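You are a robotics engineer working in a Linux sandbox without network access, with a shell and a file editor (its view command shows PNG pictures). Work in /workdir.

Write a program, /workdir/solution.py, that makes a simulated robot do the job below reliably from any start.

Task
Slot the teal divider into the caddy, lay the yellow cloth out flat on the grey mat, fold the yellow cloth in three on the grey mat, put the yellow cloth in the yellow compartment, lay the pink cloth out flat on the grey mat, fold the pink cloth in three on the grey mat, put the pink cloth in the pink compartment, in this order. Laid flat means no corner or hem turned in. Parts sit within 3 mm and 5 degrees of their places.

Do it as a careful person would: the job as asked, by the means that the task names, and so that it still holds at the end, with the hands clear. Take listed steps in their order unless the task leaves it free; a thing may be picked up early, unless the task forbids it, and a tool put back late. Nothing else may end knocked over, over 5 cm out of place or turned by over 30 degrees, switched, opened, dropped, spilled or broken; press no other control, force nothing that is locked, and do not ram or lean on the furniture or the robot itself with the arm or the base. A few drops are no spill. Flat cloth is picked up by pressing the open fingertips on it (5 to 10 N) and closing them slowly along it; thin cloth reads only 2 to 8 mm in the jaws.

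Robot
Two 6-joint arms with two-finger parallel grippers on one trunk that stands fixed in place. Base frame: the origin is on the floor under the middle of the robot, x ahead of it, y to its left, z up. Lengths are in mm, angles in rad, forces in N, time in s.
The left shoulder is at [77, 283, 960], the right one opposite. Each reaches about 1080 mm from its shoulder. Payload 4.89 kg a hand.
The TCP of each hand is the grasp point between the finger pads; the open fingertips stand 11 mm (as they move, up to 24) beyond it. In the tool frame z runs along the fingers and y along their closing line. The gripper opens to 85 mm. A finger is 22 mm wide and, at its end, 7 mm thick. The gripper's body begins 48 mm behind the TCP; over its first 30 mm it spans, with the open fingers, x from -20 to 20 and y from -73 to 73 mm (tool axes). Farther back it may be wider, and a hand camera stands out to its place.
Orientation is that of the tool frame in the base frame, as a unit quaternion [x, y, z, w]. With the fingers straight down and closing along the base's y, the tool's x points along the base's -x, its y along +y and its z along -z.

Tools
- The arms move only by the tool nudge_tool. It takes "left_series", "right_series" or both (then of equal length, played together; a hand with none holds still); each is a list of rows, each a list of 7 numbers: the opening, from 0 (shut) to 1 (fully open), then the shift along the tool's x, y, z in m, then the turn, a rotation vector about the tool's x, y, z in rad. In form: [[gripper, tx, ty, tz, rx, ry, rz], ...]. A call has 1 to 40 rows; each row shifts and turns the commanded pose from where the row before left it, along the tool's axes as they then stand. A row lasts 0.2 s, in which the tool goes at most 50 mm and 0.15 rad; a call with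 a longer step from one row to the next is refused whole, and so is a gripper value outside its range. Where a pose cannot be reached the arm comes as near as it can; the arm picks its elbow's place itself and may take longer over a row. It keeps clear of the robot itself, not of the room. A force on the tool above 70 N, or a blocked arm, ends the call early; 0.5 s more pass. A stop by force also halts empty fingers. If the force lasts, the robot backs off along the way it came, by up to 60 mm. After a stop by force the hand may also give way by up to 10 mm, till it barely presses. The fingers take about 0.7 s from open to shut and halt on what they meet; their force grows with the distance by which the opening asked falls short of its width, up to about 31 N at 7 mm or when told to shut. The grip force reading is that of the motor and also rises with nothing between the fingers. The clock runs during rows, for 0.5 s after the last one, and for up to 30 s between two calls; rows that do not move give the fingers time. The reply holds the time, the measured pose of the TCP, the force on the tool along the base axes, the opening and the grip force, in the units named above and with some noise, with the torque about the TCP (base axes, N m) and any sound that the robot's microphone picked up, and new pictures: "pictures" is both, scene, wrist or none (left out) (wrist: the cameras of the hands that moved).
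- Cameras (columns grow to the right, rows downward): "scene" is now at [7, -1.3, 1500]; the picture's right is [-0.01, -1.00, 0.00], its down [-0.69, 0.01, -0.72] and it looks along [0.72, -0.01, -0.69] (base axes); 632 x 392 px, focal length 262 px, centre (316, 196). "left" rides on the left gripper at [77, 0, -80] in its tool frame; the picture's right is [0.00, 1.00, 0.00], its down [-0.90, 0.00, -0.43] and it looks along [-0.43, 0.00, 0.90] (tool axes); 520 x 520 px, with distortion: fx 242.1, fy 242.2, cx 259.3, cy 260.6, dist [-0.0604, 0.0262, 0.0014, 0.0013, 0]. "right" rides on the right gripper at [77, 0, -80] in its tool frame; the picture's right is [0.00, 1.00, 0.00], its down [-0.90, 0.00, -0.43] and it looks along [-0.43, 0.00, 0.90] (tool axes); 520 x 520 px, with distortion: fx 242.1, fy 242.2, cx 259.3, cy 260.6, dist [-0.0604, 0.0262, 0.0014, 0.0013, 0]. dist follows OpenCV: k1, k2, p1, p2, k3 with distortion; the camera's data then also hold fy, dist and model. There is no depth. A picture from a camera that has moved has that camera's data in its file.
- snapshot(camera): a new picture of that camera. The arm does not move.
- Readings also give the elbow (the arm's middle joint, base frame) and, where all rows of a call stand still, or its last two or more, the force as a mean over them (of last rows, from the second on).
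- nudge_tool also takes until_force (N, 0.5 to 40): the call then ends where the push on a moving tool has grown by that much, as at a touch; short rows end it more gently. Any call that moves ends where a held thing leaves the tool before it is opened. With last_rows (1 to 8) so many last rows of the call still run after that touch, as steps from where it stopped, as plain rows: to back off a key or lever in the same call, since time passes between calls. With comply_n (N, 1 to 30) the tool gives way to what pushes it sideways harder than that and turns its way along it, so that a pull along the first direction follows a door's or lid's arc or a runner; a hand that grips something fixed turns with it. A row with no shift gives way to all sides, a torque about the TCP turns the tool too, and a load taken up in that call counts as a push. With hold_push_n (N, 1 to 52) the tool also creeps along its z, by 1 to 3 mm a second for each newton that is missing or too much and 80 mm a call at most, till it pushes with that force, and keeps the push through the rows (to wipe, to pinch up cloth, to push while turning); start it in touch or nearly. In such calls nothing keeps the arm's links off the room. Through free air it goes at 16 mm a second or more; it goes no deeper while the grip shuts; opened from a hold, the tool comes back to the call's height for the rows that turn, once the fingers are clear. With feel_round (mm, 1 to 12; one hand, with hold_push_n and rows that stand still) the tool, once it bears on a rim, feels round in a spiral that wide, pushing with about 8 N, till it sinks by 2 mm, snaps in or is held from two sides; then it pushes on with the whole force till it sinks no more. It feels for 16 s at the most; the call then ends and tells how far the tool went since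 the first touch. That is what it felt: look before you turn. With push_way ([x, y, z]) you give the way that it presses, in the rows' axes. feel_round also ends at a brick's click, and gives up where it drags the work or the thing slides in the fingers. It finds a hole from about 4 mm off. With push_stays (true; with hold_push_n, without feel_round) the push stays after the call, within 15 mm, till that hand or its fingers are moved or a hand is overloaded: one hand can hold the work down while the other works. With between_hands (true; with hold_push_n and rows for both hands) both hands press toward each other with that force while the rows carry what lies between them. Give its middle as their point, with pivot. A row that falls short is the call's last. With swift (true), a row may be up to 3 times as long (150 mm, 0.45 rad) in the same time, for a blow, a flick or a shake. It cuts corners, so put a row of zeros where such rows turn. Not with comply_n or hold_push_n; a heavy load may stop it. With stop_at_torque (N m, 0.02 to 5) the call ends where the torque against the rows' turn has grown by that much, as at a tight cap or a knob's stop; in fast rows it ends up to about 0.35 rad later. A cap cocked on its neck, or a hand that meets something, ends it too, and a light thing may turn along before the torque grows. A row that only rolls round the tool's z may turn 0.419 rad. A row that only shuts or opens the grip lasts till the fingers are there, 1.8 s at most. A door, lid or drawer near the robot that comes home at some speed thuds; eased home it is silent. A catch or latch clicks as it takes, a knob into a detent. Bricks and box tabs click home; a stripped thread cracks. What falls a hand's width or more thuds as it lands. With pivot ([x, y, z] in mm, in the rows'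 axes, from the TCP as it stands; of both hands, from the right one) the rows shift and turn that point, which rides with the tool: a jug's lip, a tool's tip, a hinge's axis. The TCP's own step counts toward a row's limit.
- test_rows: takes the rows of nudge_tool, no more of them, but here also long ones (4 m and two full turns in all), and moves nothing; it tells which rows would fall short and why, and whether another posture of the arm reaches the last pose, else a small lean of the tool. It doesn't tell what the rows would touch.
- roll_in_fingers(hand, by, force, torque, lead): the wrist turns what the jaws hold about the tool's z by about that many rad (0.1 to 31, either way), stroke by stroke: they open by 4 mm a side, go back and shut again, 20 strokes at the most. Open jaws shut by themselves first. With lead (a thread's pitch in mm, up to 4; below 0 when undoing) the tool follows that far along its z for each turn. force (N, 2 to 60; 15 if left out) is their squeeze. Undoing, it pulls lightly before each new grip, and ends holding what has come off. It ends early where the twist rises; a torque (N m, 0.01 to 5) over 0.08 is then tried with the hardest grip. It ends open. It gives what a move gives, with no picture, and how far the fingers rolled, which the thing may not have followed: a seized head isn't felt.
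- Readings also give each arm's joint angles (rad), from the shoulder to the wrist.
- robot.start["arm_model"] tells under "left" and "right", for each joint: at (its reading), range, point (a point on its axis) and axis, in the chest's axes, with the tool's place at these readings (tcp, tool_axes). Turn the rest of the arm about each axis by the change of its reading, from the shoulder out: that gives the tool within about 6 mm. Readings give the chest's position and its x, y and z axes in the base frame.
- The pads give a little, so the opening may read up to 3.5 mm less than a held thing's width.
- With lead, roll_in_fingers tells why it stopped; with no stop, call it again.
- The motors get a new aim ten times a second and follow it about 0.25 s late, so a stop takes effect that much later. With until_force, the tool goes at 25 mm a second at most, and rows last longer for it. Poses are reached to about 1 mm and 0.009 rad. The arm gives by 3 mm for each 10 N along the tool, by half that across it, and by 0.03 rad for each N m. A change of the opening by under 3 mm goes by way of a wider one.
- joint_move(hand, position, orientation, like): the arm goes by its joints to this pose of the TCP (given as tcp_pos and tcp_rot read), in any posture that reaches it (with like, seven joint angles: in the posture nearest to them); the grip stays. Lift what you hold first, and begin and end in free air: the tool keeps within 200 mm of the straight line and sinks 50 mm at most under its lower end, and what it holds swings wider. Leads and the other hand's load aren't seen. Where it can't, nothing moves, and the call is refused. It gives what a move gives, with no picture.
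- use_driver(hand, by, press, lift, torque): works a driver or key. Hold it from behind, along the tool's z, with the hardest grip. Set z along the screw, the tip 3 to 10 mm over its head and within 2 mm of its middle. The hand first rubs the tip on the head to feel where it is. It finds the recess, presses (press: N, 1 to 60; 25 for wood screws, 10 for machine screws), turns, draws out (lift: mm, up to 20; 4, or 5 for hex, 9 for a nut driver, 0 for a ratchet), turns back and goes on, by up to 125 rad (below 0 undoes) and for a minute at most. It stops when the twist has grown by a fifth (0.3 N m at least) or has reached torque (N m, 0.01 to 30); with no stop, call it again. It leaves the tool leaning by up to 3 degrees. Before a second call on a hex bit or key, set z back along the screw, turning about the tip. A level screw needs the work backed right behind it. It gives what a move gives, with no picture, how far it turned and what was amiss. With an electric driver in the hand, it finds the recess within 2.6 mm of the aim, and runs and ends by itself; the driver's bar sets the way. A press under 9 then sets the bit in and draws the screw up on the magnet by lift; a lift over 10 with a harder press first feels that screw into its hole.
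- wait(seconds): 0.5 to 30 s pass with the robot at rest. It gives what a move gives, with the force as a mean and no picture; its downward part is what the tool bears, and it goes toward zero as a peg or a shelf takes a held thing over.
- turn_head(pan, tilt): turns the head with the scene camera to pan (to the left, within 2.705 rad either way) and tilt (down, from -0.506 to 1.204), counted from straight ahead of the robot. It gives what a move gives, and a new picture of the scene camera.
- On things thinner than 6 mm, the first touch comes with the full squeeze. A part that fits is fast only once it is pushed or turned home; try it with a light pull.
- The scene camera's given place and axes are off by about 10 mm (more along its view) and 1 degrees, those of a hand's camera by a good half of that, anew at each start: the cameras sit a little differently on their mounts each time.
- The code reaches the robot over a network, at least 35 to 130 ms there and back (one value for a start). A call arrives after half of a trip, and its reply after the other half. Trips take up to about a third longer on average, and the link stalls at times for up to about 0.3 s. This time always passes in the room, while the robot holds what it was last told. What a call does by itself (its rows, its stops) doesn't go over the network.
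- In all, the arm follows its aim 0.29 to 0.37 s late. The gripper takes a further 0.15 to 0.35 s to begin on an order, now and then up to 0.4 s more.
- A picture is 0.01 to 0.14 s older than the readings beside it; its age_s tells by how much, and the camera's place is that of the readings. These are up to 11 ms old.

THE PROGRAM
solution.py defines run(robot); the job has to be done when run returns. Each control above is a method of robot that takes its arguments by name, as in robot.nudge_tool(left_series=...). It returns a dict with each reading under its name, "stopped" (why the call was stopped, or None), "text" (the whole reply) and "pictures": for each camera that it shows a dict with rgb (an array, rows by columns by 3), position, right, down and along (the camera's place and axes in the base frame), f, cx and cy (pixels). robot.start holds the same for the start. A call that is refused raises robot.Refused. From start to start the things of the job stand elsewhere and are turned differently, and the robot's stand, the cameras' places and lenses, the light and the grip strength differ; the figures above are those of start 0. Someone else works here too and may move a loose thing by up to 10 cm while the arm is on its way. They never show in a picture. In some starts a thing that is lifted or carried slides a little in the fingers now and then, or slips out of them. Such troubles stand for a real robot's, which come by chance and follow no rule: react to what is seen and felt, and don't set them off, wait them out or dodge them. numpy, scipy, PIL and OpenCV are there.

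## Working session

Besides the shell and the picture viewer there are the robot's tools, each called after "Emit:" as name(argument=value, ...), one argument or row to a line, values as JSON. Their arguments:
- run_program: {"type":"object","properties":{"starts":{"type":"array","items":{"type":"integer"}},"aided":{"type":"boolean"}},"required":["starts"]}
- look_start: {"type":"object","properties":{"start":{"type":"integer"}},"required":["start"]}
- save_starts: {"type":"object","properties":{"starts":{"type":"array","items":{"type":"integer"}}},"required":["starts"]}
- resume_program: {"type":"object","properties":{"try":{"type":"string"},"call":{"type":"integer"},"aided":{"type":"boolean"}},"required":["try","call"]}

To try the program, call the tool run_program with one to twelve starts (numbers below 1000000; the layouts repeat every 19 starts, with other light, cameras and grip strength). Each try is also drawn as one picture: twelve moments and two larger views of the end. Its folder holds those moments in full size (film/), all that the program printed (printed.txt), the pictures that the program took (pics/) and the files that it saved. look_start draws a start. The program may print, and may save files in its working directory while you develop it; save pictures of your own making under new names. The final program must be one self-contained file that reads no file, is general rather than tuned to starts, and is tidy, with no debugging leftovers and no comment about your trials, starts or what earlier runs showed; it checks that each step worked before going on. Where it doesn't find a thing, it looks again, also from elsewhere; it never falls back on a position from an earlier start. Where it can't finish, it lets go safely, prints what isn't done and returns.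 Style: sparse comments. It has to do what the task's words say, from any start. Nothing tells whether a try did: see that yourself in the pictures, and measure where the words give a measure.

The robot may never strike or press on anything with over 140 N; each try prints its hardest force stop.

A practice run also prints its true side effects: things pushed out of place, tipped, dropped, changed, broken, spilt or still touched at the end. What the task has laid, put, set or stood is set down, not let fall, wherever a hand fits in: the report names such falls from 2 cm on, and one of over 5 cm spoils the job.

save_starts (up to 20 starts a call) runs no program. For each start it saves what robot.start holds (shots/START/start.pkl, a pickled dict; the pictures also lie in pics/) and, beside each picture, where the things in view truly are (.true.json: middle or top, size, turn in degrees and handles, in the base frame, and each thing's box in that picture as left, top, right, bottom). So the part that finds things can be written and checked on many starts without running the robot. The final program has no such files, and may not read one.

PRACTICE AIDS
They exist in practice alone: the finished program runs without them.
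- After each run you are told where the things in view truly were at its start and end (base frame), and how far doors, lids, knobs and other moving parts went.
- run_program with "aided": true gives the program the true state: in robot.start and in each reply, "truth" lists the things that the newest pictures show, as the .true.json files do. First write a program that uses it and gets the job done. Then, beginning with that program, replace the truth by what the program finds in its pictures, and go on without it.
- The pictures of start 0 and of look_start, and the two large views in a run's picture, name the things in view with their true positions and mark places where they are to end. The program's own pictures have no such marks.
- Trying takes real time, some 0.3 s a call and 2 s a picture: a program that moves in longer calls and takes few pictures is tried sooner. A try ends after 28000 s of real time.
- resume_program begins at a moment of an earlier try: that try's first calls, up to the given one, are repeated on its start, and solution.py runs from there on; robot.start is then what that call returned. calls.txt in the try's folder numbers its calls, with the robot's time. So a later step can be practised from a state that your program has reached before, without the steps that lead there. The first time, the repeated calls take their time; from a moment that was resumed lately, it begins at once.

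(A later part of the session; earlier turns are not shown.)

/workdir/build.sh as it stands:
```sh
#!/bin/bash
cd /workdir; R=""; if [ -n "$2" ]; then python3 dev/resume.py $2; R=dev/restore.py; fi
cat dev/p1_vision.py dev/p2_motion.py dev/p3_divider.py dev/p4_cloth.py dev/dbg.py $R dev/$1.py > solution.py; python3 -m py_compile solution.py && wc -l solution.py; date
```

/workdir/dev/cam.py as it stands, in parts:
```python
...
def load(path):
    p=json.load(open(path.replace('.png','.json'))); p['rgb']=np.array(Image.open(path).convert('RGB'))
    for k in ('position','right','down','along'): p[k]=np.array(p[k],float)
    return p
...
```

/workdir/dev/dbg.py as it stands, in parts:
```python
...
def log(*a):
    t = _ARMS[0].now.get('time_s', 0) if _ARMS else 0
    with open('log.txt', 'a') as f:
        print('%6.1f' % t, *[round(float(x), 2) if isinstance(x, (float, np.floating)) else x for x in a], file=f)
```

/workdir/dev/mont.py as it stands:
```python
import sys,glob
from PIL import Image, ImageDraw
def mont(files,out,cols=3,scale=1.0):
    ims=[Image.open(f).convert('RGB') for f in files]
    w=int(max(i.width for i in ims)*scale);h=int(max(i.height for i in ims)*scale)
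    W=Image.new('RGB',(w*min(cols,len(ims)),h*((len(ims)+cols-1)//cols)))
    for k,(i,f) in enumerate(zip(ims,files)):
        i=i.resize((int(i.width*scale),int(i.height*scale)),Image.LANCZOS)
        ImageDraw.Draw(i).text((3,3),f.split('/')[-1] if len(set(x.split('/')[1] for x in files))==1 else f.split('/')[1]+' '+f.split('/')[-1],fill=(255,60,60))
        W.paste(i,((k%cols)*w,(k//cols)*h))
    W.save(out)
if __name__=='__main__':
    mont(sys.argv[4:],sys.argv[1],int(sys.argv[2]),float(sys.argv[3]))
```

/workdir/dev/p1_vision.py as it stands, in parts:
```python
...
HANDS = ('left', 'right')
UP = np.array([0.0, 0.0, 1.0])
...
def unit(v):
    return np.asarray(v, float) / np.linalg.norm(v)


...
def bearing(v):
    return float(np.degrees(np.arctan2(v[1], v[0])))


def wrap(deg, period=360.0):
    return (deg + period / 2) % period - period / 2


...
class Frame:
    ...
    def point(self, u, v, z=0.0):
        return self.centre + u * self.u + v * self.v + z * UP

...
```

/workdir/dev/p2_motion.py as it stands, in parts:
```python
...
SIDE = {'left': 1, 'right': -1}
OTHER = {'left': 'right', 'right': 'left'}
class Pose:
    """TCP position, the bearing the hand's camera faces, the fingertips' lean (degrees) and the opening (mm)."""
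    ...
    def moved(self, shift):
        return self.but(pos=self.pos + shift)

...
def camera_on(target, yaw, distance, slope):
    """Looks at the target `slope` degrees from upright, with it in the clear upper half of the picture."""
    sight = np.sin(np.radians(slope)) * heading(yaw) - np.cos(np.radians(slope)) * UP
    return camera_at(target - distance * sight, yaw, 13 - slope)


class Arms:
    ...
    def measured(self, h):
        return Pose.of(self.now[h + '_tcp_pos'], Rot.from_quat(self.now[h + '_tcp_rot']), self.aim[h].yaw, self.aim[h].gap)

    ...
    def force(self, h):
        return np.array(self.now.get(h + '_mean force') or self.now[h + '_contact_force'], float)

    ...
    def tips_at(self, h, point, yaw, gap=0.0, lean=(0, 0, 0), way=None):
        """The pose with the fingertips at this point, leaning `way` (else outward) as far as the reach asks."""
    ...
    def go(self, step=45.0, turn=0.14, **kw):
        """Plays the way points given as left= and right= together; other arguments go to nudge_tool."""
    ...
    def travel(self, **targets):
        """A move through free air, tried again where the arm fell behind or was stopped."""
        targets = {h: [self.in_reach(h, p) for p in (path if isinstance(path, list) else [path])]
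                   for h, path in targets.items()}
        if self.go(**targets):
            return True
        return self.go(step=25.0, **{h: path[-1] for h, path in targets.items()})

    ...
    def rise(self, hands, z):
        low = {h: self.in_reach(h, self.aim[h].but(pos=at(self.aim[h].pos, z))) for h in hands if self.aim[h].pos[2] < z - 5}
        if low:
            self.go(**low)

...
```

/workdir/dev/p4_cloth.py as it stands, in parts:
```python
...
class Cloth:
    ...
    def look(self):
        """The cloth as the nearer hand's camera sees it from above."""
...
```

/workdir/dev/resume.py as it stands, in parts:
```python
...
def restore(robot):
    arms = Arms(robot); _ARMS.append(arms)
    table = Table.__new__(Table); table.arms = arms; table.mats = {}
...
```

```bash
cd /workdir && cat dev/p2_motion.py dev/p3_divider.py
```

```text
# ---------------------------------------------------------------- motion

CAMERA = np.array([77.0, 0.0, -80.0])
SIDE = {'left': 1, 'right': -1}
OTHER = {'left': 'right', 'right': 'left'}


class Pose:
    """TCP position, the bearing the hand's camera faces, the fingertips' lean (degrees) and the opening (mm)."""

    def __init__(self, pos, yaw=0.0, lean=(0, 0, 0), gap=85.0):
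        self.pos, self.yaw, self.lean, self.gap = np.array(pos, float), float(yaw), np.array(lean, float), float(gap)

    @property
    def rot(self):
        tip = Rot.from_rotvec(np.radians([self.lean[1], -self.lean[0], 0]))
        return tip * Rot.from_euler('z', self.yaw, degrees=True) * Rot.from_quat([0, 1, 0, 0])

    @staticmethod
    def of(pos, rot, near_yaw, gap):
        z = rot.apply(UP)
        lean = at(z, 0) / max(np.hypot(z[0], z[1]), 1e-9) * np.degrees(np.arccos(np.clip(-z[2], -1, 1)))
        level = Rot.from_rotvec(np.radians([lean[1], -lean[0], 0])).inv() * rot
        return Pose(pos, near_yaw + wrap(bearing(level.apply([-1, 0, 0])) - near_yaw), lean, gap)

    @property
    def tip(self):
        return self.pos + tip_reach(self.gap) * self.rot.apply(UP)

    def but(self, **changes):
        return Pose(**{**vars(self), **changes})

    def moved(self, shift):
        return self.but(pos=self.pos + shift)

    def toward(self, other, t):
        return Pose(**{k: v + (vars(other)[k] - v) * t for k, v in vars(self).items()})


def tip_reach(gap):
    """How far the fingertips stand beyond the TCP at this opening."""
    return float(np.interp(gap, [0, 20, 40, 60, 85], [24.0, 24.0, 22.5, 18.5, 11.0]))


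def camera_at(place, yaw, tilt=0.0):
    pose = Pose(place, yaw, -tilt * heading(yaw))
    return pose.moved(-pose.rot.apply(CAMERA))


def camera_on(target, yaw, distance, slope):
    """Looks at the target `slope` degrees from upright, with it in the clear upper half of the picture."""
    sight = np.sin(np.radians(slope)) * heading(yaw) - np.cos(np.radians(slope)) * UP
    return camera_at(target - distance * sight, yaw, 13 - slope)


class Arms:
    def __init__(self, robot):
        self.robot, self.now = robot, dict(robot.start)
        self.aim = {h: Pose((0, 0, 0), gap=85 if self.width(h) > 80 else max(self.width(h) - 8, 0)) for h in HANDS}
        self.aim = {h: self.measured(h) for h in HANDS}
        self.holding = {h: None for h in HANDS}  # the least width at which a hand still holds its load
        self.mount = {c: np.zeros(6) for c in (*HANDS, 'scene')}
        self.white = {c: np.ones(3) for c in (*HANDS, 'scene')}
        chest = np.array(robot.start['chest position'])
        self.shoulder = {h: chest + robot.start['arm_model'][h]['point'][0] for h in HANDS}

    def measured(self, h):
        return Pose.of(self.now[h + '_tcp_pos'], Rot.from_quat(self.now[h + '_tcp_rot']), self.aim[h].yaw, self.aim[h].gap)

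    def width(self, h):
        return self.now[h + '_grip_width']

    def force(self, h):
        return np.array(self.now.get(h + '_mean force') or self.now[h + '_contact_force'], float)

    def look(self, camera):
        pic = self.robot.snapshot(camera=camera)['pictures'][camera]
        return View(pic, self.mount[camera], self.white[camera])

    def spare_reach(self, h, pose):
        """How much of the upper and lower arm's length is left at this pose."""
        z = pose.rot.apply(UP)
        wrist = pose.pos - 242 * z - self.shoulder[h]
        ahead = heading(bearing(wrist) + SIDE[h] * np.degrees(np.arcsin(min(134 / np.hypot(*wrist[:2]), 1))))
        wrist = wrist - 100 * unit(np.cross(z, left_of(ahead)))
        return 812 - np.hypot(wrist @ ahead, wrist[2])

    def outward(self, h, pos):
        return unit(at(pos - self.shoulder[h], 0))

    def in_reach(self, h, pose, spare=8.0):
        """The pose, leaning outward as far as it takes to reach it."""
        for extra in range(0, 62, 2):
            leaning = pose.but(lean=pose.lean + extra * self.outward(h, pose.pos))
            if self.spare_reach(h, leaning) >= spare:
                break
        return leaning

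    def tips_at(self, h, point, yaw, gap=0.0, lean=(0, 0, 0), way=None):
        """The pose with the fingertips at this point, leaning `way` (else outward) as far as the reach asks."""
        way = self.outward(h, point) if way is None else way
        for extra in range(0, 62, 2):
            pose = Pose(point, yaw, lean + extra * way, gap)
            pose = pose.moved(point - pose.tip)
            if self.spare_reach(h, pose) >= 8:
                break
        return pose

    def go(self, step=45.0, turn=0.14, **kw):
        """Plays the way points given as left= and right= together; other arguments go to nudge_tool."""
        paths = {h: kw.pop(h) for h in HANDS if h in kw}
        paths = {h: p if isinstance(p, list) else [p] for h, p in paths.items()}
        track = {h: [self.aim[h]] for h in paths}
        for i in range(max(map(len, paths.values()))):
            legs = {h: (track[h][-1], p[min(i, len(p) - 1)]) for h, p in paths.items()}
            n = max(max(np.linalg.norm(b.pos - a.pos) / step,
                        np.radians(np.hypot(b.yaw - a.yaw, np.linalg.norm(b.lean - a.lean))) / turn)
                    for a, b in legs.values())
            n = max(int(np.ceil(n - 1e-6)), 1)
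            for h, (a, b) in legs.items():
                track[h] += [a.toward(b, (k + 1) / n).but(gap=b.gap) for k in range(n)]
        for first in range(0, len(track[h]) - 1, 40):
            if not self.play({h: t[first:first + 41] for h, t in track.items()}, kw):
                return False
        return True

    def play(self, track, options):
        series = {}
        track = {h: [p.but(gap=0) for p in poses] if self.holding[h] is not None else poses for h, poses in track.items()}
        for h, poses in track.items():
            rots = [p.rot for p in poses]
            series[h + '_series'] = [
                [float(np.clip(b.gap / 85, 0, 1)), *(ra.inv().apply(b.pos - a.pos) / 1000).tolist(),
                 *(ra.inv() * rb).as_rotvec().tolist()]
                for a, b, ra, rb in zip(poses, poses[1:], rots, rots[1:])]
        self.now = self.robot.nudge_tool(**series, **options)
        arrived = not self.now['stopped']
        for h, poses in track.items():
            pos = np.array(self.now[h + '_tcp_pos'])
            aim = poses[-1]
            if self.now['stopped']:
                fine = [a.toward(b, t / 10).but(gap=b.gap) for a, b in zip(poses, poses[1:]) for t in range(11)]
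                aim = min(fine[::-1], key=lambda p: np.linalg.norm(p.pos - pos))
            if 'hold_push_n' in options:
                z = aim.rot.apply(UP)
                aim = aim.moved(z * ((pos - aim.pos) @ z + 0.3 * max(-self.force(h) @ z, 0)))
            self.aim[h] = aim
            real = self.measured(h)
            if (np.linalg.norm(real.pos - aim.pos) > 5 + 0.3 * np.linalg.norm(self.force(h))
                    or (real.rot.inv() * aim.rot).magnitude() > 0.06):
                self.aim[h], arrived = real, False
        if self.now['stopped']:
            log('   stopped:', self.now['stopped'])
        lost = [h for h in track if self.holding[h] is not None and self.width(h) < self.holding[h]]
        if lost:
            log('   LOST', lost, [self.width(h) for h in lost])
            for h in lost:
                self.holding[h] = None
            raise Slipped
        return arrived

    def travel(self, **targets):
        """A move through free air, tried again where the arm fell behind or was stopped."""
        targets = {h: [self.in_reach(h, p) for p in (path if isinstance(path, list) else [path])]
                   for h, path in targets.items()}
        if self.go(**targets):
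            return True
        return self.go(step=25.0, **{h: path[-1] for h, path in targets.items()})

    def parking(self, h):
        return Pose((480, 440 * SIDE[h], 1050))

    def rise(self, hands, z):
        low = {h: self.in_reach(h, self.aim[h].but(pos=at(self.aim[h].pos, z))) for h in hands if self.aim[h].pos[2] < z - 5}
        if low:
            self.go(**low)

    def park(self, *hands):
        hands = [h for h in hands if np.linalg.norm(self.aim[h].pos - self.parking(h).pos) > 20]
        if hands:
            self.rise(hands, TABLE_GUESS + 120)
            self.travel(**{h: self.parking(h) for h in hands})


# ---------------------------------------------------------------- the table

class Table:
    """What is known of the work place; measuring the mat also calibrates the hand cameras."""

    def __init__(self, arms):
        self.arms = arms
        self.mats = {}
        self.caddy = self.yellow_side = None
        arms.park(*HANDS)
        rough = self.find_mat()
        for h in HANDS:
            rough = self.mats[h] = self.calibrate(h, rough)
            if h == 'left':
                arms.park(h)
        self.mat = self.mats['right']

    def head_views(self):
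        for pan, tilt in ((0.0, 0.8), (-0.45, 0.75), (0.45, 0.75), (0.0, 0.55)):
            self.arms.robot.turn_head(pan=pan, tilt=tilt)
            yield self.arms.look('scene')

    def hand_views(self, h, places):
        for x, y in places:
            self.arms.travel(**{h: camera_at((x, y, TABLE_GUESS + 400), 0)})
            yield self.arms.look(h)

    def find_mat(self):
        for views in (self.head_views(), self.hand_views('left', ((600, 100), (600, -100)))):
            for view in views:
                mat = rough_mat(view)
                if mat is not None:
                    return mat
        raise Failed('the grey mat was not found')

    def calibrate(self, h, mat):
        arms, s = self.arms, SIDE[h]
        for attempt in range(3):
            arms.white[h], arms.mount[h] = np.ones(3), np.zeros(6)
            arms.travel(**{h: camera_at(mat.point(-50, 0, 300 + 30 * attempt), 0)})
            views = [arms.look(h)]
            mat = rough_mat(views[0]) or mat
            arms.white[h] = table_white(Plan(views[0], mat.centre, 220, mat.z, 3.0).rgb)
            views[0].rgb /= arms.white[h].astype(np.float32)
            for u, v, z, yaw, tilt in ((0, 40 * s, 280, -80 * s, 0), (-150, 0, 200, 0, -12), (0, -20 * s, 240, 80 * s, 22)):
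                arms.travel(**{h: camera_at(mat.point(u, v, z + 30 * attempt), yaw, tilt)})
                views.append(arms.look(h))
            fit = fit_mount(views, mat)
            if fit is not None:
                arms.mount[h] = fit[0]
                log('calib', h, np.degrees(fit[0][:3]), fit[0][3:], fit[1].centre, fit[1].yaw)
                return fit[1]
        raise Failed(f'the {h} camera could not be calibrated on the mat')

    def left_view(self):
        """A picture of the left camera, placed as the right arm measures the table."""
        view, a, b = self.arms.look('left'), self.mats['left'], self.mats['right']
        turn = Rot.from_euler('z', b.yaw - a.yaw, degrees=True).as_matrix()
        view.R, view.pos = turn @ view.R, b.centre + turn @ (view.pos - a.centre)
        return view

    def search(self, finder, places):
        """The first result of `finder` in pictures of the head, then of the right hand."""
        self.arms.park(*HANDS)
        for view in self.head_views():
            view.rgb /= table_white(Plan(view, self.mat.centre, 260, self.mat.z, 3.0).rgb).astype(np.float32)
            found = finder(view)
            if found is not None:
                return found
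        for view in self.hand_views('right', [self.mat.point(u, v)[:2] for u, v in places]):
            found = finder(view)
            if found is not None:
                return found
        return None

    def find_caddy(self):
        found = self.search(lambda view: rough_caddy(view, self.mat.centre), ((-60, -300), (-60, 0), (80, -200)))
        if found is None:
            raise Failed('the caddy was not found')
        self.caddy, self.yellow_side = found

    def measure_caddy(self):
        """Averages two looks from either side of the slot."""
        fits = []
        for attempt in range(7):
            if self.caddy is None or (attempt == 4 and not fits):
                self.find_caddy()
            place = self.caddy.point(-25, 40 if attempt % 2 else -40, 270 + 30 * (attempt // 2))
            self.arms.travel(right=camera_at(place, self.caddy.yaw, 12))
            view = self.arms.look('right')
            self.caddy, self.yellow_side = rough_caddy(view, self.mat.centre) or (self.caddy, self.yellow_side)
            fit = fit_caddy(view, self.caddy, self.yellow_side)
            if fit is None:
                continue
            self.caddy = fit
            fits.append(fit)
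            if len(fits) > 1 and np.linalg.norm(fit.centre - fits[-2].centre) < 3:
                self.caddy = Frame((fit.centre + fits[-2].centre) / 2, (fit.yaw + fits[-2].yaw) / 2)
                return
        raise Failed('the caddy could not be measured')

    def caddy_unmoved(self):
        fit = fit_caddy(self.arms.look('right'), self.caddy, self.yellow_side, 0)
        if fit is None:
            return False
        off = self.caddy.local(fit.centre)
        return abs(off[0]) < 4 and abs(off[1]) < 1.5 and abs(fit.yaw - self.caddy.yaw) < 0.5


# ---------------------------------------------------------------- the divider

class Divider:
    REST_HEIGHT = 26.5  # of the standing board's middle over the mat
    RIM = 35.0

    def __init__(self, table):
        self.table, self.arms = table, table.arms
        self.z = table.mat.z + self.REST_HEIGHT

    def grasp_pose(self, board):
        """Square to the board and near its middle, leaning only as far as the reach asks."""
        options = []
        outward = self.arms.outward('right', board.centre)
        along = board.u * np.sign(board.u @ outward)
        across = board.v * np.sign(board.v @ outward)
        for shift in (0, 15, 30):
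            for pitch in (0, 10, 20, 30):
                for roll in range(0, 46):
                    yaw = wrap(bearing(-along)) if pitch else wrap(board.yaw + 90, 180) - 90
                    rot = (Rot.from_rotvec(np.radians(roll) * np.cross(-UP, across))
                           * Pose((0, 0, 0), yaw, pitch * along).rot)
                    top = board.centre - shift * along + UP * BOARD[2] / 2
                    pose = Pose.of(top + (12 - 0.25 * roll) * rot.apply(UP), rot, yaw, 50)
                    if self.arms.spare_reach('right', pose) > 3:
                        options.append((3 * roll + 0.3 * pitch + 0.3 * shift, pose))
                        break
        if not options:
            raise Failed('the divider is out of reach')
        return min(options, key=lambda o: o[0])[1]

    def find(self):
        board = self.table.search(lambda view: rough_board(view, self.table.mat.centre, self.z, 520),
                                  ((100, 0), (100, -250), (100, 150), (-100, 0)))
        if board is None:
            raise Failed('the divider was not found')
        return board

    def pick(self):
        arms = self.arms
        board = self.find()
        for attempt in range(6):
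            across = board.v * np.sign(board.v @ arms.outward('right', board.centre))
            arms.travel(right=camera_on(board.centre, bearing(across), 290 + 30 * (attempt % 3), 38))
            view = arms.look('right')
            seen = rough_board(view, board.centre, self.z, 320)
            if seen is None:
                board = self.find()
                continue
            board, seen = seen, standing_board(view, seen)
            if seen is None:
                continue
            board = seen
            grasp = self.grasp_pose(board)
            back = -grasp.rot.apply(UP)
            arms.travel(right=[grasp.moved(110 * back), grasp.moved(45 * back)])
            seen = self.held_or_standing(arms.look('right'), board)
            if not seen or not arms.go(right=grasp, step=8, until_force=6):
                arms.go(right=arms.aim['right'].moved(100 * back))
                continue
            arms.go(right=[grasp.but(gap=g).moved(0.01 * k * back) for k, g in enumerate((35, 22, 14, 8, 0, 0))])
            log('closed', arms.width('right'), arms.force('right'), arms.now['right_ft_torque'])
            if not 2 < arms.width('right') < 8:
                arms.go(right=[grasp, grasp.moved(100 * back)])
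                continue
            arms.holding['right'] = 1.5
            arms.go(right=grasp.moved(20 * back), step=8)
            arms.go(right=grasp.moved(60 * back + (1 - back[2]) * 60 * UP), step=25)
            upright = Rot.from_euler('z', board.yaw, degrees=True)
            tipped = Rot.align_vectors([grasp.rot.apply([0, 1, 0]), board.u],
                                       [board.v * np.sign(board.v @ grasp.rot.apply([0, 1, 0])), board.u])[0] * upright
            centre = board.centre + (UP - tipped.apply(UP)) * BOARD[2] / 2
            self.hold = grasp.rot.inv().apply(centre - grasp.pos) * [1, 0, 1], grasp.rot.inv() * tipped
            return
        raise Failed('the divider could not be picked up')

    def held_or_standing(self, view, board):
        top = np.array([board.point(u, 0, BOARD[2] / 2) for u in np.linspace(-50, 50, 21)])
        near = np.stack([top + v * board.v for v in np.linspace(-5, 5, 11)])
        return coloured(view.sample(near), 'teal').any(0).mean() > 0.7

    def tool_for(self, near, far, slide=0.0):
        """The hand's pose that puts the held board's lower corners at (aside, height over the caddy's floor)."""
        caddy, (offset, turn) = self.table.caddy, self.hold
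        aside, rise = np.subtract(far, near) / BOARD[0]
        board = Rot.from_euler('ZY', [np.radians(caddy.yaw) + aside, -np.arcsin(rise)])
        centre = caddy.point(slide, *np.add(near, far) / 2) + board.apply(UP) * BOARD[2] / 2
        rot = board * Rot.from_euler('z', np.pi * (turn.apply([1, 0, 0])[0] > 0)) * turn.inv()
        return Pose.of(centre - rot.apply(offset), rot, caddy.yaw, 0)

    def hover(self):
        """Brings the board next to the slot and makes sure that the caddy is still there."""
        for attempt in range(3):
            self.arms.travel(right=self.tool_for((25, self.RIM + 28), (25, self.RIM + 28)))
            if attempt == 2 or self.table.caddy_unmoved():
                return
            self.table.measure_caddy()

    def seen_board(self, centre):
        """The middle and the slope of the board over the slot, judged against the caddy by the left camera."""
        caddy, side = self.table.caddy, self.table.yellow_side
        for attempt in range(3):
            stand = camera_on(caddy.point(0, 0, self.RIM + 15), caddy.yaw - 90, 320 + 30 * attempt, 55 - 5 * attempt)
            if np.linalg.norm(self.arms.aim['left'].pos - stand.pos) > 1:
                self.arms.travel(left=stand)
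            view = self.table.left_view()
            ends = board_ends(view, centre, caddy.u, UP)
            floor = floor_edges(view, caddy, 'yellow' if side > 0 else 'pink', 1, 8)[1:]
            if ends is not None and min(map(len, floor)) > 4:
                if self.bias is None:
                    self.bias = np.mean([np.median(caddy.local(pts)[:, 0]) for pts in floor]) * caddy.u
                log('seen', ends.mean(0) - centre, self.bias, ends[1, 2] - ends[0, 2], np.linalg.norm(ends[1] - ends[0]))
                return ends.mean(0) - self.bias, np.arcsin((ends[1, 2] - ends[0, 2]) / BOARD[0])
        return None

    def measure_hold(self):
        """Updates how the board sits in the fingers; returns the heights of its near and far lower corner."""
        tool, (offset, turn) = self.arms.measured('right'), self.hold
        seen = self.seen_board(tool.pos + tool.rot.apply(offset))
        if seen is None:
            raise Failed('the held divider could not be seen')
        centre, slope = seen
        along = (tool.rot * turn).apply([1, 0, 0])
        slipped = slope - np.arcsin(along[2] * np.sign(along @ self.table.caddy.u))
        turn = tool.rot.inv() * Rot.from_rotvec(-slipped * self.table.caddy.v) * tool.rot * turn
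        self.hold = tool.rot.inv().apply(centre - tool.pos) * [1, 0, 1], turn
        return centre[2] - self.table.caddy.z - BOARD[2] / 2 + np.array([-0.5, 0.5]) * slope * BOARD[0]

    def enter(self, sweep):
        """Feels the far end into its ribs, then the near end; each sweeps from side to side as it sinks."""
        arms, rim = self.arms, self.RIM
        t = np.linspace(0, 1, 38)
        wobble = sweep * np.sin(6 * np.pi * t) * np.interp(t, [0, 0.2, 0.75, 1], [0.5, 1, 1, 0.3])
        arms.go(right=self.tool_for((0, rim + 30), (0, rim + 14), -2), step=20)
        self.bias = None
        self.measure_hold()
        arms.go(right=[self.tool_for((0, rim + 18), (w, rim + 1 - 12 * k), -2) for w, k in zip(wobble, t)])
        heights = self.measure_hold()
        log('far', heights - rim, arms.force('right'), arms.now['right_ft_torque'])
        if heights[1] > rim - 6:
            return False
        arms.go(right=[self.tool_for((0, rim + 10), (0, rim - 14), slide) for slide in (-1, 1, 2.2)])
        log('wall', arms.force('right'), arms.now['right_ft_torque'])
        arms.go(right=[self.tool_for((w, rim + 2 - 13 * k), (0, rim - 14), 2.2 - k) for w, k in zip(wobble, t)])
        heights = self.measure_hold()
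        log('near', heights - rim, arms.force('right'), arms.now['right_ft_torque'])
        return heights.max() < rim - 6

    def press_home(self):
        """Presses the board down, and lets go if it then stands level on the caddy's floor."""
        arms = self.arms
        arms.go(right=[self.tool_for((0, 14), (0, 14)), self.tool_for((0, -6), (0, -6))], step=4, until_force=6)
        level = arms.aim['right']
        arms.go(right=[level] * 6, hold_push_n=12)
        log('down', arms.measured('right').pos - self.tool_for((0, 0), (0, 0)).pos, arms.force('right'), arms.now['right_ft_torque'])
        arms.go(right=level)
        if not self.seated():
            return False
        arms.holding['right'] = None
        arms.go(right=level.but(gap=30))
        arms.go(right=level.but(gap=30).moved(80 * UP))
        return True

    def seated(self):
        place = self.table.caddy.point(0, 0, BOARD[2] / 2)
        seen = self.seen_board(place)
        return seen is not None and abs(seen[0] - place)[2] < 5 and abs(seen[1]) < 0.02

    def slot_in(self):
        self.table.measure_caddy()
        self.pick()
        self.hover()
        for attempt in range(3):
            if self.enter(2.5 + 0.7 * (attempt % 3)) and self.press_home():
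                log('seated', self.seated())
                return
            self.arms.go(right=self.arms.aim['right'].moved(45 * UP), step=12)
```

```bash
cd /workdir && cat dev/p4_cloth.py dev/dbg.py dev/e7.py dev/e8.py dev/off.py dev/sheets.py; cat dev/restore.py
```

```text
# ---------------------------------------------------------------- the cloths

class Cloth:
    GRIP = 0.5  # least opening that counts as cloth in the jaws

    def __init__(self, table, name):
        self.table, self.arms, self.name = table, table.arms, name
        self.place = None

    def on_mat(self, point, margin=0.0):
        return bool((abs(self.table.mat.local(point)) < MAT_SIDE / 2 - margin).all())

    def find(self):
        table = self.table
        sheet = table.search(lambda view: find_sheet(view, self.name, table.mat.centre, np.array([420, 650]),
                                                     table.mat.z + 10, table.caddy, 2.5), ((0, 0), (0, 250), (150, 100)))
        if sheet is None:
            raise Failed(f'the {self.name} cloth was not found')
        self.place = sheet.frame.centre

    def look(self):
        """The cloth as the nearer hand's camera sees it from above."""
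        arms, mat = self.arms, self.table.mat
        for attempt in range(6):
            if self.place is None:
                self.find()
            h = 'left' if self.place[1] > mat.centre[1] + 60 else 'right'
            z = mat.z + (1 if self.on_mat(self.place) else 10)
            aside = Pose(mat.point(0, 330 * -SIDE[h] + min(mat.local(self.place)[1] * -SIDE[h], 0) * -SIDE[h], 260))
            arms.rise(HANDS, mat.z + 110)
            arms.travel(**{h: camera_on(at(self.place, z), 0, 330, 5), OTHER[h]: aside})
            sheet = find_sheet(arms.look(h), self.name, self.place, 260, z, self.table.caddy)
            if sheet is None:
                self.place = None
                continue
            centred = np.linalg.norm(at(sheet.frame.centre - self.place, 0)) < 60
            self.place = sheet.frame.centre
            if centred:
                log('sheet', self.name, sheet.frame.centre, sheet.frame.yaw, sheet.size, np.sqrt(sheet.area),
                    np.array([[sheet.squareness(e, s) for s in (-1, 1)] + [sheet.edge_length(e)] for e in (-1, 1)]).ravel())
                return sheet
        raise Failed(f'the {self.name} cloth could not be seen')

    def is_flat(self, sheet):
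        corners = [(end, side) for end in (-1, 1) for side in (-1, 1)]
        return (np.sqrt(sheet.area) > 0.975 * CLOTH and all(sheet.squareness(*c) > 0.88 for c in corners)
                and all(self.on_mat(sheet.corner(*c), 4) for c in corners))

    def pinch_pose(self, h, point, edge_yaw, gap):
        """Closes across the cloth's edge; to reach far, it leans about the closing line and turns a little."""
        options = []
        for turn in (0, -15, 15, -30, 30, -45, 45):
            yaw = edge_yaw - 90 * SIDE[h] + turn
            pose = self.arms.tips_at(h, point, yaw, gap, way=heading(yaw))
            options.append((np.linalg.norm(pose.lean) + 0.3 * abs(turn), pose))
        return min(options, key=lambda o: o[0])[1]

    def pinch(self, poses):
        """Presses the open fingertips on the cloth at these poses and closes them; True if every hand has cloth."""
        arms = self.arms
        back = {h: -p.rot.apply(UP) for h, p in poses.items()}
        arms.go(**{h: p.moved(8 * back[h]) for h, p in poses.items()}, step=8, until_force=3)
        arms.go(**{h: [arms.aim[h]] * 5 for h in poses}, hold_push_n=7)
        log('pressed', [(arms.measured(h).tip - p.tip, arms.force(h)) for h, p in poses.items()])
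        gaps = [*np.arange(max(p.gap for p in poses.values()) - 4, 0, -4), 0, 0, 0, 0]
        arms.go(**{h: [arms.aim[h].but(gap=g).moved(0.01 * k * back[h]) for k, g in enumerate(gaps)] for h in poses},
                hold_push_n=7)
        arms.go(**{h: arms.aim[h].moved(14 * UP) for h in poses}, step=7)
        log('pinched', [arms.width(h) for h in poses])
        if min(arms.width(h) for h in poses) < self.GRIP:
            return False
        for h in poses:
            arms.holding[h] = self.GRIP
        return True

    def drop_grip(self):
        arms = self.arms
        arms.holding = {h: None for h in HANDS}
        arms.go(**{h: arms.aim[h].but(gap=40) for h in HANDS})

    def take_edge(self, sheet, end, inset, gap, aside):
        """Pinches the two corners at this end; returns how each hand is turned against the edge."""
        arms = self.arms
        corners = {h: sheet.corner(end, SIDE[h]) for h in HANDS}
        edge = Frame(corners['right'], bearing(corners['left'] - corners['right']) - 90)
        poses = {}
        for h in HANDS:
            for more in range(0, 40, 2):
                point = corners[h] - end * (inset + more) * edge.u - SIDE[h] * (aside + 0.5 * more) * edge.v
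                pose = self.pinch_pose(h, at(point, self.table.mat.z + 2), edge.yaw, gap)
                pads = [point + pose.rot.apply([x, y * (gap / 2 + 1), 0]) for x in (-8, 8) for y in (-1, 1)]
                if sheet.covers(pads).min() > 0.5:
                    break
            poses[h] = pose
            log('take', h, corners[h], more, pose.yaw, pose.lean)
        arms.travel(**{h: p.moved(-p.rot.apply(UP) * 30 + 90 * UP) for h, p in poses.items()})
        arms.travel(**{h: p.moved(-p.rot.apply(UP) * (25 if self.on_mat(p.pos) else 45)) for h, p in poses.items()})
        if not self.pinch(poses):
            self.drop_grip()
            return False
        self.end = end
        self.turn = {h: poses[h].yaw - edge.yaw for h in HANDS}
        self.span = np.linalg.norm(at(poses['left'].tip - poses['right'].tip, 0))
        self.inset = inset
        return True

    def both(self, frame, path, **options):
        """Carries the held edge through (u, height) points of a frame, the hands `span` apart."""
        return self.arms.go(**{h: [self.arms.tips_at(h, frame.point(u, SIDE[h] * self.span / 2, z), frame.yaw + self.turn[h],
                                                     way=heading(frame.yaw + self.turn[h]))
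                                   for u, z in path] for h in HANDS}, **options)

    def stretch(self, frame, u, z):
        self.span = CLOTH - 10
        self.both(frame, [(u, z)], step=2.5, until_force=2.5)
        tips = [self.arms.aim[h].tip for h in HANDS]
        self.span = np.linalg.norm(tips[0] - tips[1]) - 1
        log('span', self.span, [self.arms.force(h) for h in HANDS])

    def let_go(self, outward, gap):
        """Opens so that the inner fingers stand still and the outer ones smooth the pinched hem outward."""
        arms = self.arms
        arms.holding = {h: None for h in HANDS}
        paths = {}
        for h in HANDS:
            pose = arms.aim[h]
            way = pose.rot.apply([0, 1, 0])
            way = way * np.sign(way @ outward)
            paths[h] = [pose.but(gap=g).moved(way * g / 2) for g in np.arange(5, gap + 1, 5)]
            paths[h] = [p.moved(UP * (pose.tip[2] - p.tip[2])) for p in paths[h]]
            paths[h] += [paths[h][-1].moved(0.01 * UP)] * 2
        arms.go(**paths)
        arms.go(**{h: arms.aim[h].moved(70 * UP) for h in HANDS}, step=25)

    def lay(self, sheet):
        """Lifts the cloth by its best edge, pulls it taut and draws it out over the mat."""
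        arms, mat = self.arms, self.table.mat
        end = max((-1, 1), key=lambda e: min(sheet.squareness(e, s) for s in (-1, 1)) + sheet.edge_length(e) / 1000)
        neat = self.on_mat(sheet.frame.centre)
        if not self.take_edge(sheet, end, *((22, 32, 17) if neat else (28, 40, 20))):
            return
        middle = (arms.aim['left'].tip + arms.aim['right'].tip) / 2
        here = Frame(at(middle, mat.z), arms.aim['left'].yaw - self.turn['left'])
        hang = CLOTH - self.inset - 10
        self.both(here, [(-10 * end, 50), (-90 * end, hang + 45)], step=25)
        self.both(mat, [(-165 * end, hang + 45)], step=30)
        self.stretch(mat, -165 * end, hang + 45)
        arms.look('scene')
        last = (CLOTH / 2 - self.inset - 14) * end
        self.both(mat, [(-165 * end, hang + 10), (-110 * end, hang - 30), (5 * end, hang / 2), (last - 15 * end, 20), (last, 8)], step=25)
        arms.go(**{h: [arms.aim[h]] * 5 for h in HANDS}, hold_push_n=2)
        log('laid', [(arms.measured(h).tip, arms.force(h)) for h in HANDS])
        self.let_go(end * mat.u, 45)
        self.place = mat.centre

    def spread(self):
        for _ in range(3):
            sheet = self.look()
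            if self.is_flat(sheet):
                return sheet
            self.lay(sheet)
        return self.look()

np.set_printoptions(precision=2, suppress=True, linewidth=220)
_LOG = []
_ARMS = []


def log(*a):
    t = _ARMS[0].now.get('time_s', 0) if _ARMS else 0
    with open('log.txt', 'a') as f:
        print('%6.1f' % t, *[round(float(x), 2) if isinstance(x, (float, np.floating)) else x for x in a], file=f)

def run(robot):
    arms = Arms(robot); _ARMS.append(arms)
    table = Table(arms)
    table.find_caddy()
    c = Cloth(table, 'yellow')
    for k in range(2):
        c.lay(c.look())
    c.look()

def run(robot):
    arms, table = restore(robot)
    mat = table.mat
    arms.travel(right=camera_on(mat.point(0, -40, 0), 90, 290, 62))
    r = robot.snapshot(camera='right')
    log([t for t in r['truth'] if 'yellow cloth' in t['name']])
    arms.travel(right=camera_on(mat.point(-40, 0, 0), 0, 270, 62))
    arms.look('right')
import sys,re,glob,json
sys.path.insert(0,'/workdir/dev')
import cam, numpy as np
np.set_printoptions(precision=2, suppress=True, linewidth=220)
exec(open('/workdir/dev/p1_vision.py').read())
exec(open('/workdir/dev/p2_motion.py').read())
def log(*a): print(*[round(float(x),2) if isinstance(x,(float,np.floating)) else x for x in a])
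def calib(run):
    out={}
    for l in open(run+'/log.txt'):
        if ' calib ' in l:
            n=[float(x) for x in re.findall(r'-?\d+\.?\d*',l)][1:]
            h='left' if 'left' in l else 'right'
            mat=Frame(n[6:9],n[9])
            if ' W ' in l: w=np.array(n[10:13])
            else:
                f=[f for f in sorted(glob.glob(run+f'/pics/*_{h}.png'))][1]
                w=table_white(Plan(View(cam.load(f)),mat.centre,220,mat.z,3.0).rgb)
            out[h]=(np.r_[np.radians(n[:3]),n[3:6]],w,mat)
    return out
def views(run,h,after=0,c=None):
    c=c or calib(run)
    for f in sorted(glob.glob(run+f'/pics/*_{h}.png')):
        if int(f.split('/')[-1][:3])>after: yield f,View(cam.load(f),c[h][0],c[h][1])
# plan views of the last N hand pictures around a point
exec(open('/workdir/dev/off.py').read())
def plan_img(v,c,z,half=190,res=0.8):
    p=Plan(v,np.array(c,float),half,z,res)
    return np.clip(p.rgb*215,0,255).astype(np.uint8).transpose(1,0,2)[::-1,::-1].copy()
def grid(ims,cols,out='v/a.png'):
    h=max(i.shape[0] for i in ims); w=max(i.shape[1] for i in ims)
    W=np.zeros((h*((len(ims)+cols-1)//cols),w*min(cols,len(ims)),3),np.uint8)
    for k,i in enumerate(ims): W[k//cols*h:k//cols*h+i.shape[0],k%cols*w:k%cols*w+i.shape[1]]=i
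    cv2.imwrite(out,W[...,::-1])
def label(im,t): cv2.putText(im,t,(4,14),0,0.45,(255,0,0),1); return im
if __name__=='__main__':
    ims=[]
    for a in sys.argv[2:]:
        run,*rest=a.split(':'); run='runs/'+run; c=calib(run if len(rest)<2 else 'runs/'+rest[1])
        vs=[(f,v) for f,v in views(run,'right',22,c)]
        for f,v in vs[-int(rest[0]):]:
            ims.append(label(plan_img(v,c['right'][2].centre,c['right'][2].z+1),f[5:].replace('/pics','')))
    grid(ims,int(sys.argv[1]))


def restore(robot):
    arms = Arms(robot); _ARMS.append(arms)
    table = Table.__new__(Table); table.arms = arms; table.mats = {}
    arms.mount['left'] = np.array([0.00209, 0.00157, -0.01169, 3.38, -1.62, -1.24]); arms.white['left'] = np.array([178.7, 180.4, 164.0]); table.mats['left'] = Frame([609.21, -74.49, 741.2], 0.12)
    log('calib', 'left', np.degrees(arms.mount['left'][:3]), arms.mount['left'][3:], table.mats['left'].centre, table.mats['left'].yaw, 'W', arms.white['left'])
    arms.mount['right'] = np.array([-0.00367, -0.00157, 0.01885, 2.05, 2.97, -5.39]); arms.white['right'] = np.array([167.4, 165.2, 150.6]); table.mats['right'] = Frame([609.55, -75.9, 741.19], -0.54)
    log('calib', 'right', np.degrees(arms.mount['right'][:3]), arms.mount['right'][3:], table.mats['right'].centre, table.mats['right'].yaw, 'W', arms.white['right'])
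    table.mat = table.mats['right']; table.caddy = Frame(table.mat.point(5, -325, 3), 0); table.yellow_side = 1
    return arms, table
```

View /workdir/start0/pics/000_scene.png

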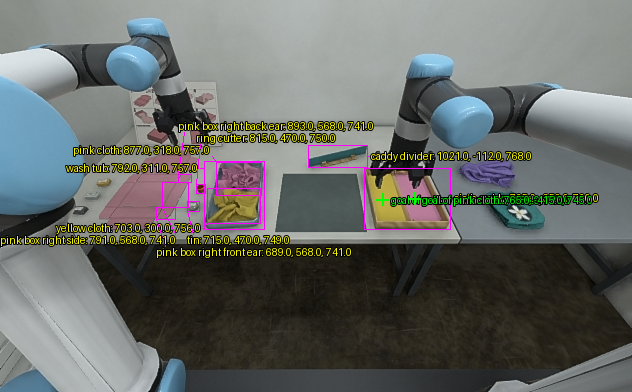

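```bash
cd /workdir && ls runs/012_start4 runs/012_start4/film runs/013_start4 runs/013_start4/pics; cat runs/012_start4/log.txt runs/013_start4/log.txt; cat runs/012_start4/calls.txt | cut -c1-150; cat start0/pics/000_scene.true.json 2>/dev/null | head -50; ls shots | head -30
```

```text
runs/012_start4:
calls.txt
film
film.png
log.txt
pics
printed.txt
solution.py

runs/012_start4/film:
00_0s.png
01_3s.png
02_25s.png
03_38s.png
04_39s.png
05_41s.png
06_62s.png
07_72s.png
08_83s.png
09_103s.png
10_117s.png
11_126s.png

runs/013_start4:
calls.txt
film
film.png
log.txt
pics
printed.txt
solution.py

runs/013_start4/pics:
078_right.json
078_right.png
080_right.json
080_right.png
083_right.json
083_right.png
  17.4 calib left [ 0.12  0.09 -0.67] [ 3.38 -1.62 -1.24] [609.21 -74.49 741.2 ] 0.12
  34.8 calib right [-0.21 -0.09  1.08] [ 2.05  2.97 -5.39] [609.55 -75.9  741.19] -0.54
  43.4 sheet yellow [560.88 256.71 751.19] 1.4 [192.24 187.12] 171.16 [  0.82   0.85 173.29   0.95   0.91 184.53]
  43.4 take left [631.01 351.29 751.19] 0 -85.65 [0. 0. 0.]
  43.4 take right [645.01 167.29 751.19] 0 94.35 [0. 0. 0.]
  52.3 pressed [(array([-0.31,  0.61,  1.71]), array([-0.39,  0.2 ,  4.51])), (array([0.66, 0.06, 2.01]), array([-0.36, -0.42,  4.22]))]
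  62.6 pinched [2.1, 2.4]
  71.8    stopped: stopped in row 12 (right hand): the force on the tool changed by as much as was asked; the commanded pose now lies on the row's line, as far along as the tool got
  71.8 span 187.88 [array([ 0.1,  0. , -0.4]), array([0.6, 0.6, 0.4])]
  77.8 laid [(array([697.23,  17.9 , 745.  ]), array([-0.11, -1.72,  0.83])), (array([ 696.1, -171.4,  750. ]), array([-0.39,  0.7 ,  2.65]))]
  86.2 sheet yellow [603.15 -92.11 742.19] -0.81 [236.5  260.58] 238.21 [  0.96   0.98 255.07   0.73   0.79 234.48]
  86.2 take left [499.55  38.1  742.19] 0 -91.35 [0. 0. 0.]
  86.2 take right [ 493.55 -216.9   742.19] 0 88.65 [0. 0. 0.]
  94.6 pressed [(array([-0.11,  0.81,  0.21]), array([-0.79,  0.93,  4.46])), (array([ 0.76, -0.51,  0.01]), array([-0.33, -0.4 ,  3.45]))]
 104.5 pinched [2.0, 2.4]
 111.2    stopped: stopped in row 4 (right hand): the force on the tool changed by as much as was asked; the commanded pose now lies on the row's line, as far along as the tool got
 111.2 span 230.44 [array([ 0.5, -1.7,  0.1]), array([ 0.3,  1.1, -0.6])]
 117.1 laid [(array([515.87,  39.7 , 752.2 ]), array([ 0.43, -0.63,  3.46])), (array([ 515.1 , -189.73,  751.6 ]), array([0.26, 1.57, 2.54]))]
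 125.4 sheet yellow [614.76 -76.2  742.19] -0.26 [235.61 264.65] 241.4 [  0.95   0.94 261.02   0.92   0.95 250.13]
 122.9 calib left [ 0.12  0.09 -0.67] [ 3.38 -1.62 -1.24] [609.21 -74.49 741.2 ] 0.12 W [178.7 180.4 164. ]
 122.9 calib right [-0.21 -0.09  1.08] [ 2.05  2.97 -5.39] [609.55 -75.9  741.19] -0.54 W [167.4 165.2 150.6]
 126.2 [{'name': 'yellow cloth', 'centre': [606.0, -85.0, 745.0], 'corners': [[728.0, -204.0, 750.0], [728.0, 52.0, 748.0], [506.0, 44.0, 759.0], [499.0, -211.0, 743.0]], 'top_z': 765.0}]
1 1.9 s nudge_tool
2 3.1 s turn_head
3 3.2 s snapshot
4 7.5 s nudge_tool
5 7.6 s snapshot
6 10.5 s nudge_tool
7 10.6 s snapshot
8 13.6 s nudge_tool
9 13.7 s snapshot
10 17.4 s nudge_tool
11 17.6 s snapshot
12 21.4 s nudge_tool
13 24.9 s nudge_tool
14 25.1 s snapshot
15 28.7 s nudge_tool
16 28.8 s snapshot
17 31.8 s nudge_tool
18 31.9 s snapshot
19 34.8 s nudge_tool
20 34.9 s snapshot
21 38.2 s nudge_tool
22 39.3 s turn_head
23 39.4 s snapshot
24 40.6 s turn_head
25 40.7 s snapshot
26 43.4 s nudge_tool
27 43.5 s snapshot
28 47.1 s nudge_tool
29 48.4 s nudge_tool
30 50.6 s nudge_tool
31 52.3 s nudge_tool
32 61.5 s nudge_tool
33 62.6 s nudge_tool
34 65.7 s nudge_tool
35 68.9 s nudge_tool
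36 71.8 s nudge_tool
37 72.0 s snapshot
38 76.1 s nudge_tool
39 77.8 s nudge_tool
40 80.8 s nudge_tool
41 82.1 s nudge_tool
42 83.0 s nudge_tool
43 86.2 s nudge_tool
44 86.3 s snapshot
45 90.0 s nudge_tool
46 91.5 s nudge_tool
47 92.9 s nudge_tool
48 94.6 s nudge_tool
49 102.8 s nudge_tool
50 104.5 s nudge_tool
51 107.6 s nudge_tool
52 109.7 s nudge_tool
53 111.2 s nudge_tool
54 111.3 s snapshot
55 115.4 s nudge_tool
56 117.1 s nudge_tool
57 120.1 s nudge_tool
58 121.4 s nudge_tool
59 122.3 s nudge_tool
60 125.4 s nudge_tool
61 125.5 s snapshot
0
1
10
11
12
13
14
15
16
17
18
2
3
4
5
6
7
8
9
```

```bash
cd /workdir && python3 dev/mont.py v/a.png 3 1.0 runs/013_start4/pics/078_right.png runs/013_start4/pics/080_right.png runs/013_start4/pics/083_right.png; ls runs/012_start4/pics | tr '\n' ' '; cat shots/0/pics/*scene.true.json | python3 -c "
import json,sys
d=json.load(sys.stdin)
for t in (d if isinstance(d,list) else d.get('things',d)): 
    if 'cloth' in str(t): print(t)"
```

```text
000_left.json 000_left.png 000_right.json 000_right.png 000_scene.json 000_scene.png 002_scene.json 002_scene.png 003_scene.json 003_scene.png 005_left.json 005_left.png 008_left.json 008_left.png 010_left.json 010_left.png 013_left.json 013_left.png 017_right.json 017_right.png 019_right.json 019_right.png 022_right.json 022_right.png 024_right.json 024_right.png 027_scene.json 027_scene.png 028_scene.json 028_scene.png 029_scene.json 029_scene.png 030_scene.json 030_scene.png 032_left.json 032_left.png 046_scene.json 046_scene.png 055_right.json 055_right.png 068_scene.json 068_scene.png 077_right.json 077_right.png {'name': 'yellow cloth', 'centre': [703.0, 300.0, 756.0], 'corners': [[799.0, 220.0, 758.0], [777.0, 402.0, 763.0], [617.0, 388.0, 745.0], [636.0, 207.0, 745.0]], 'top_z': 789.0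, 'box': [207, 188, 260, 223]}
{'name': 'pink cloth', 'centre': [877.0, 318.0, 757.0], 'corners': [[973.0, 267.0, 745.0], [960.0, 409.0, 756.0], [780.0, 400.0, 745.0], [800.0, 233.0, 745.0]], 'top_z': 787.0, 'box': [216, 162, 261, 195]}
{'name': 'cloth caddy', 'centre': [765.0, -350.0, 760.0], 'size': [260.0, 310.0, 40.0], 'yaw': -90.0, 'tilt': 0, 'foot_top_z': [740.0, 780.0], 'box': [364, 168, 450, 229]}
```

View /workdir/v/a.png

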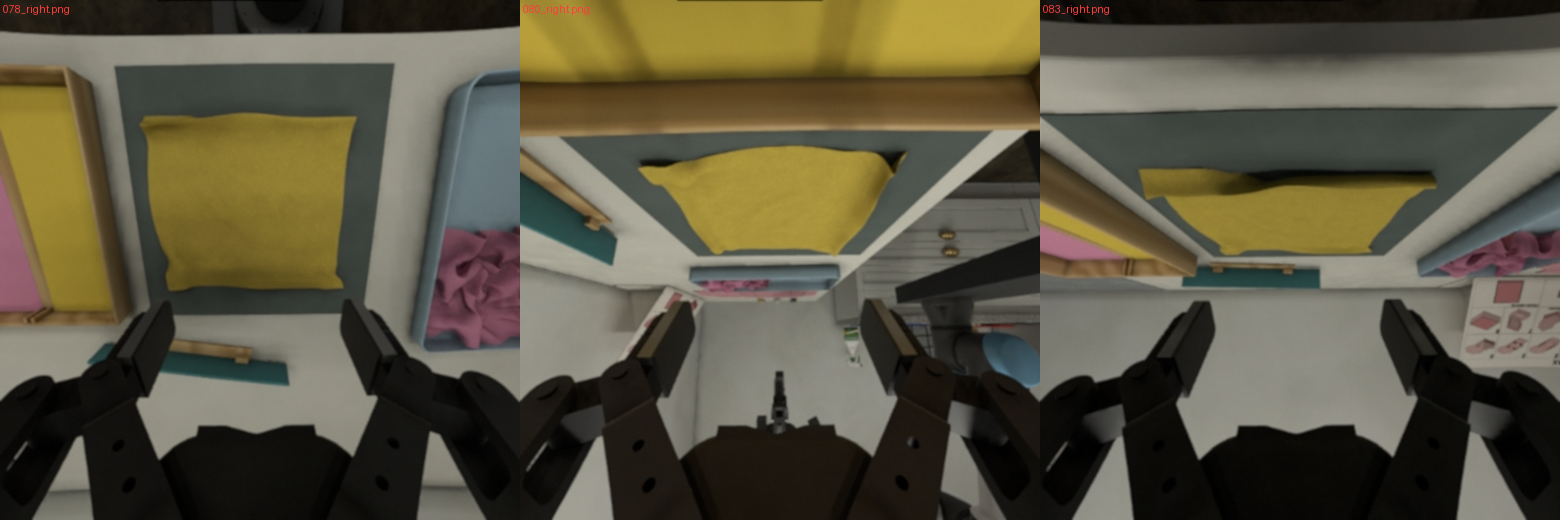

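```bash
cd /workdir && cat >> dev/dbg.py <<'EOF'


def truth(arms, name):
    t = [t for t in arms.robot.snapshot(camera='scene').get('truth', []) if name + ' cloth' == t['name']]
    if t:
        c = np.array(t[0].get('corners', np.zeros((4, 3))))
        log('truth', t[0]['centre'], c.astype(int).tolist(), 'top', t[0].get('top_z'), 'sides', np.linalg.norm(c - np.roll(c, 1, 0), axis=1).round())


def oblique(arms, mat, yaw=90):
    arms.rise(HANDS, mat.z + 110)
    arms.travel(left=Pose(mat.point(0, 330, 260)), right=camera_on(mat.point(0, 0, 0), yaw, 330, 58))
    arms.look('right')
EOF
cat > dev/e9.py <<'EOF'

def wipe(arms, mat, holder, hold_at, start, end, force):
    wiper = OTHER[holder]
    way = unit(end - start)
    yaw = wrap(bearing(-way))
    if abs(yaw) > 150: yaw = 180 * -SIDE[wiper]
    hold = arms.tips_at(holder, hold_at + 2 * UP, -90 * SIDE[holder], 0)
    a = arms.tips_at(wiper, start + 2 * UP, yaw, 70)
    b = arms.tips_at(wiper, end + 2 * UP, yaw, 70)
    arms.rise(HANDS, mat.z + 70)
    log('travel', arms.travel(**{holder: [hold.moved(70 * UP), hold.moved(3 * UP)], wiper: [a.moved(70 * UP), a.moved(3 * UP)]}))
    arms.go(**{holder: [arms.aim[holder]] * 8}, hold_push_n=8, push_stays=True)
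    log('hold', arms.measured(holder).tip, arms.force(holder))
    arms.go(**{wiper: [arms.aim[wiper]] * 8}, hold_push_n=force)
    log('down', arms.measured(wiper).tip, arms.force(wiper))
    arms.go(**{wiper: arms.aim[wiper].moved(end - start)}, hold_push_n=force, step=10)
    log('wiped', arms.measured(wiper).tip, arms.force(wiper), arms.force(holder))
    arms.rise(HANDS, mat.z + 70)


def run(robot):
    arms, table = restore(robot)
    mat = table.mat
    c = Cloth(table, 'yellow'); c.place = mat.centre
    truth(arms, 'yellow')
    wipe(arms, mat, 'right', mat.point(80, 40), mat.point(-70, 75), mat.point(-150, 75), 2)
    truth(arms, 'yellow')
    c.look()
    wipe(arms, mat, 'left', mat.point(80, -40), mat.point(-70, -85), mat.point(-150, -85), 2)
    truth(arms, 'yellow')
    c.look()
    wipe(arms, mat, 'right', mat.point(-90, 40), mat.point(70, 75), mat.point(140, 75), 2)
    wipe(arms, mat, 'left', mat.point(-90, -40), mat.point(70, -85), mat.point(140, -85), 2)
    truth(arms, 'yellow')
    c.look()
    oblique(arms, mat)
EOF
./build.sh e9 012_start4
```

```text
1074 solution.py
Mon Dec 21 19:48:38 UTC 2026
```

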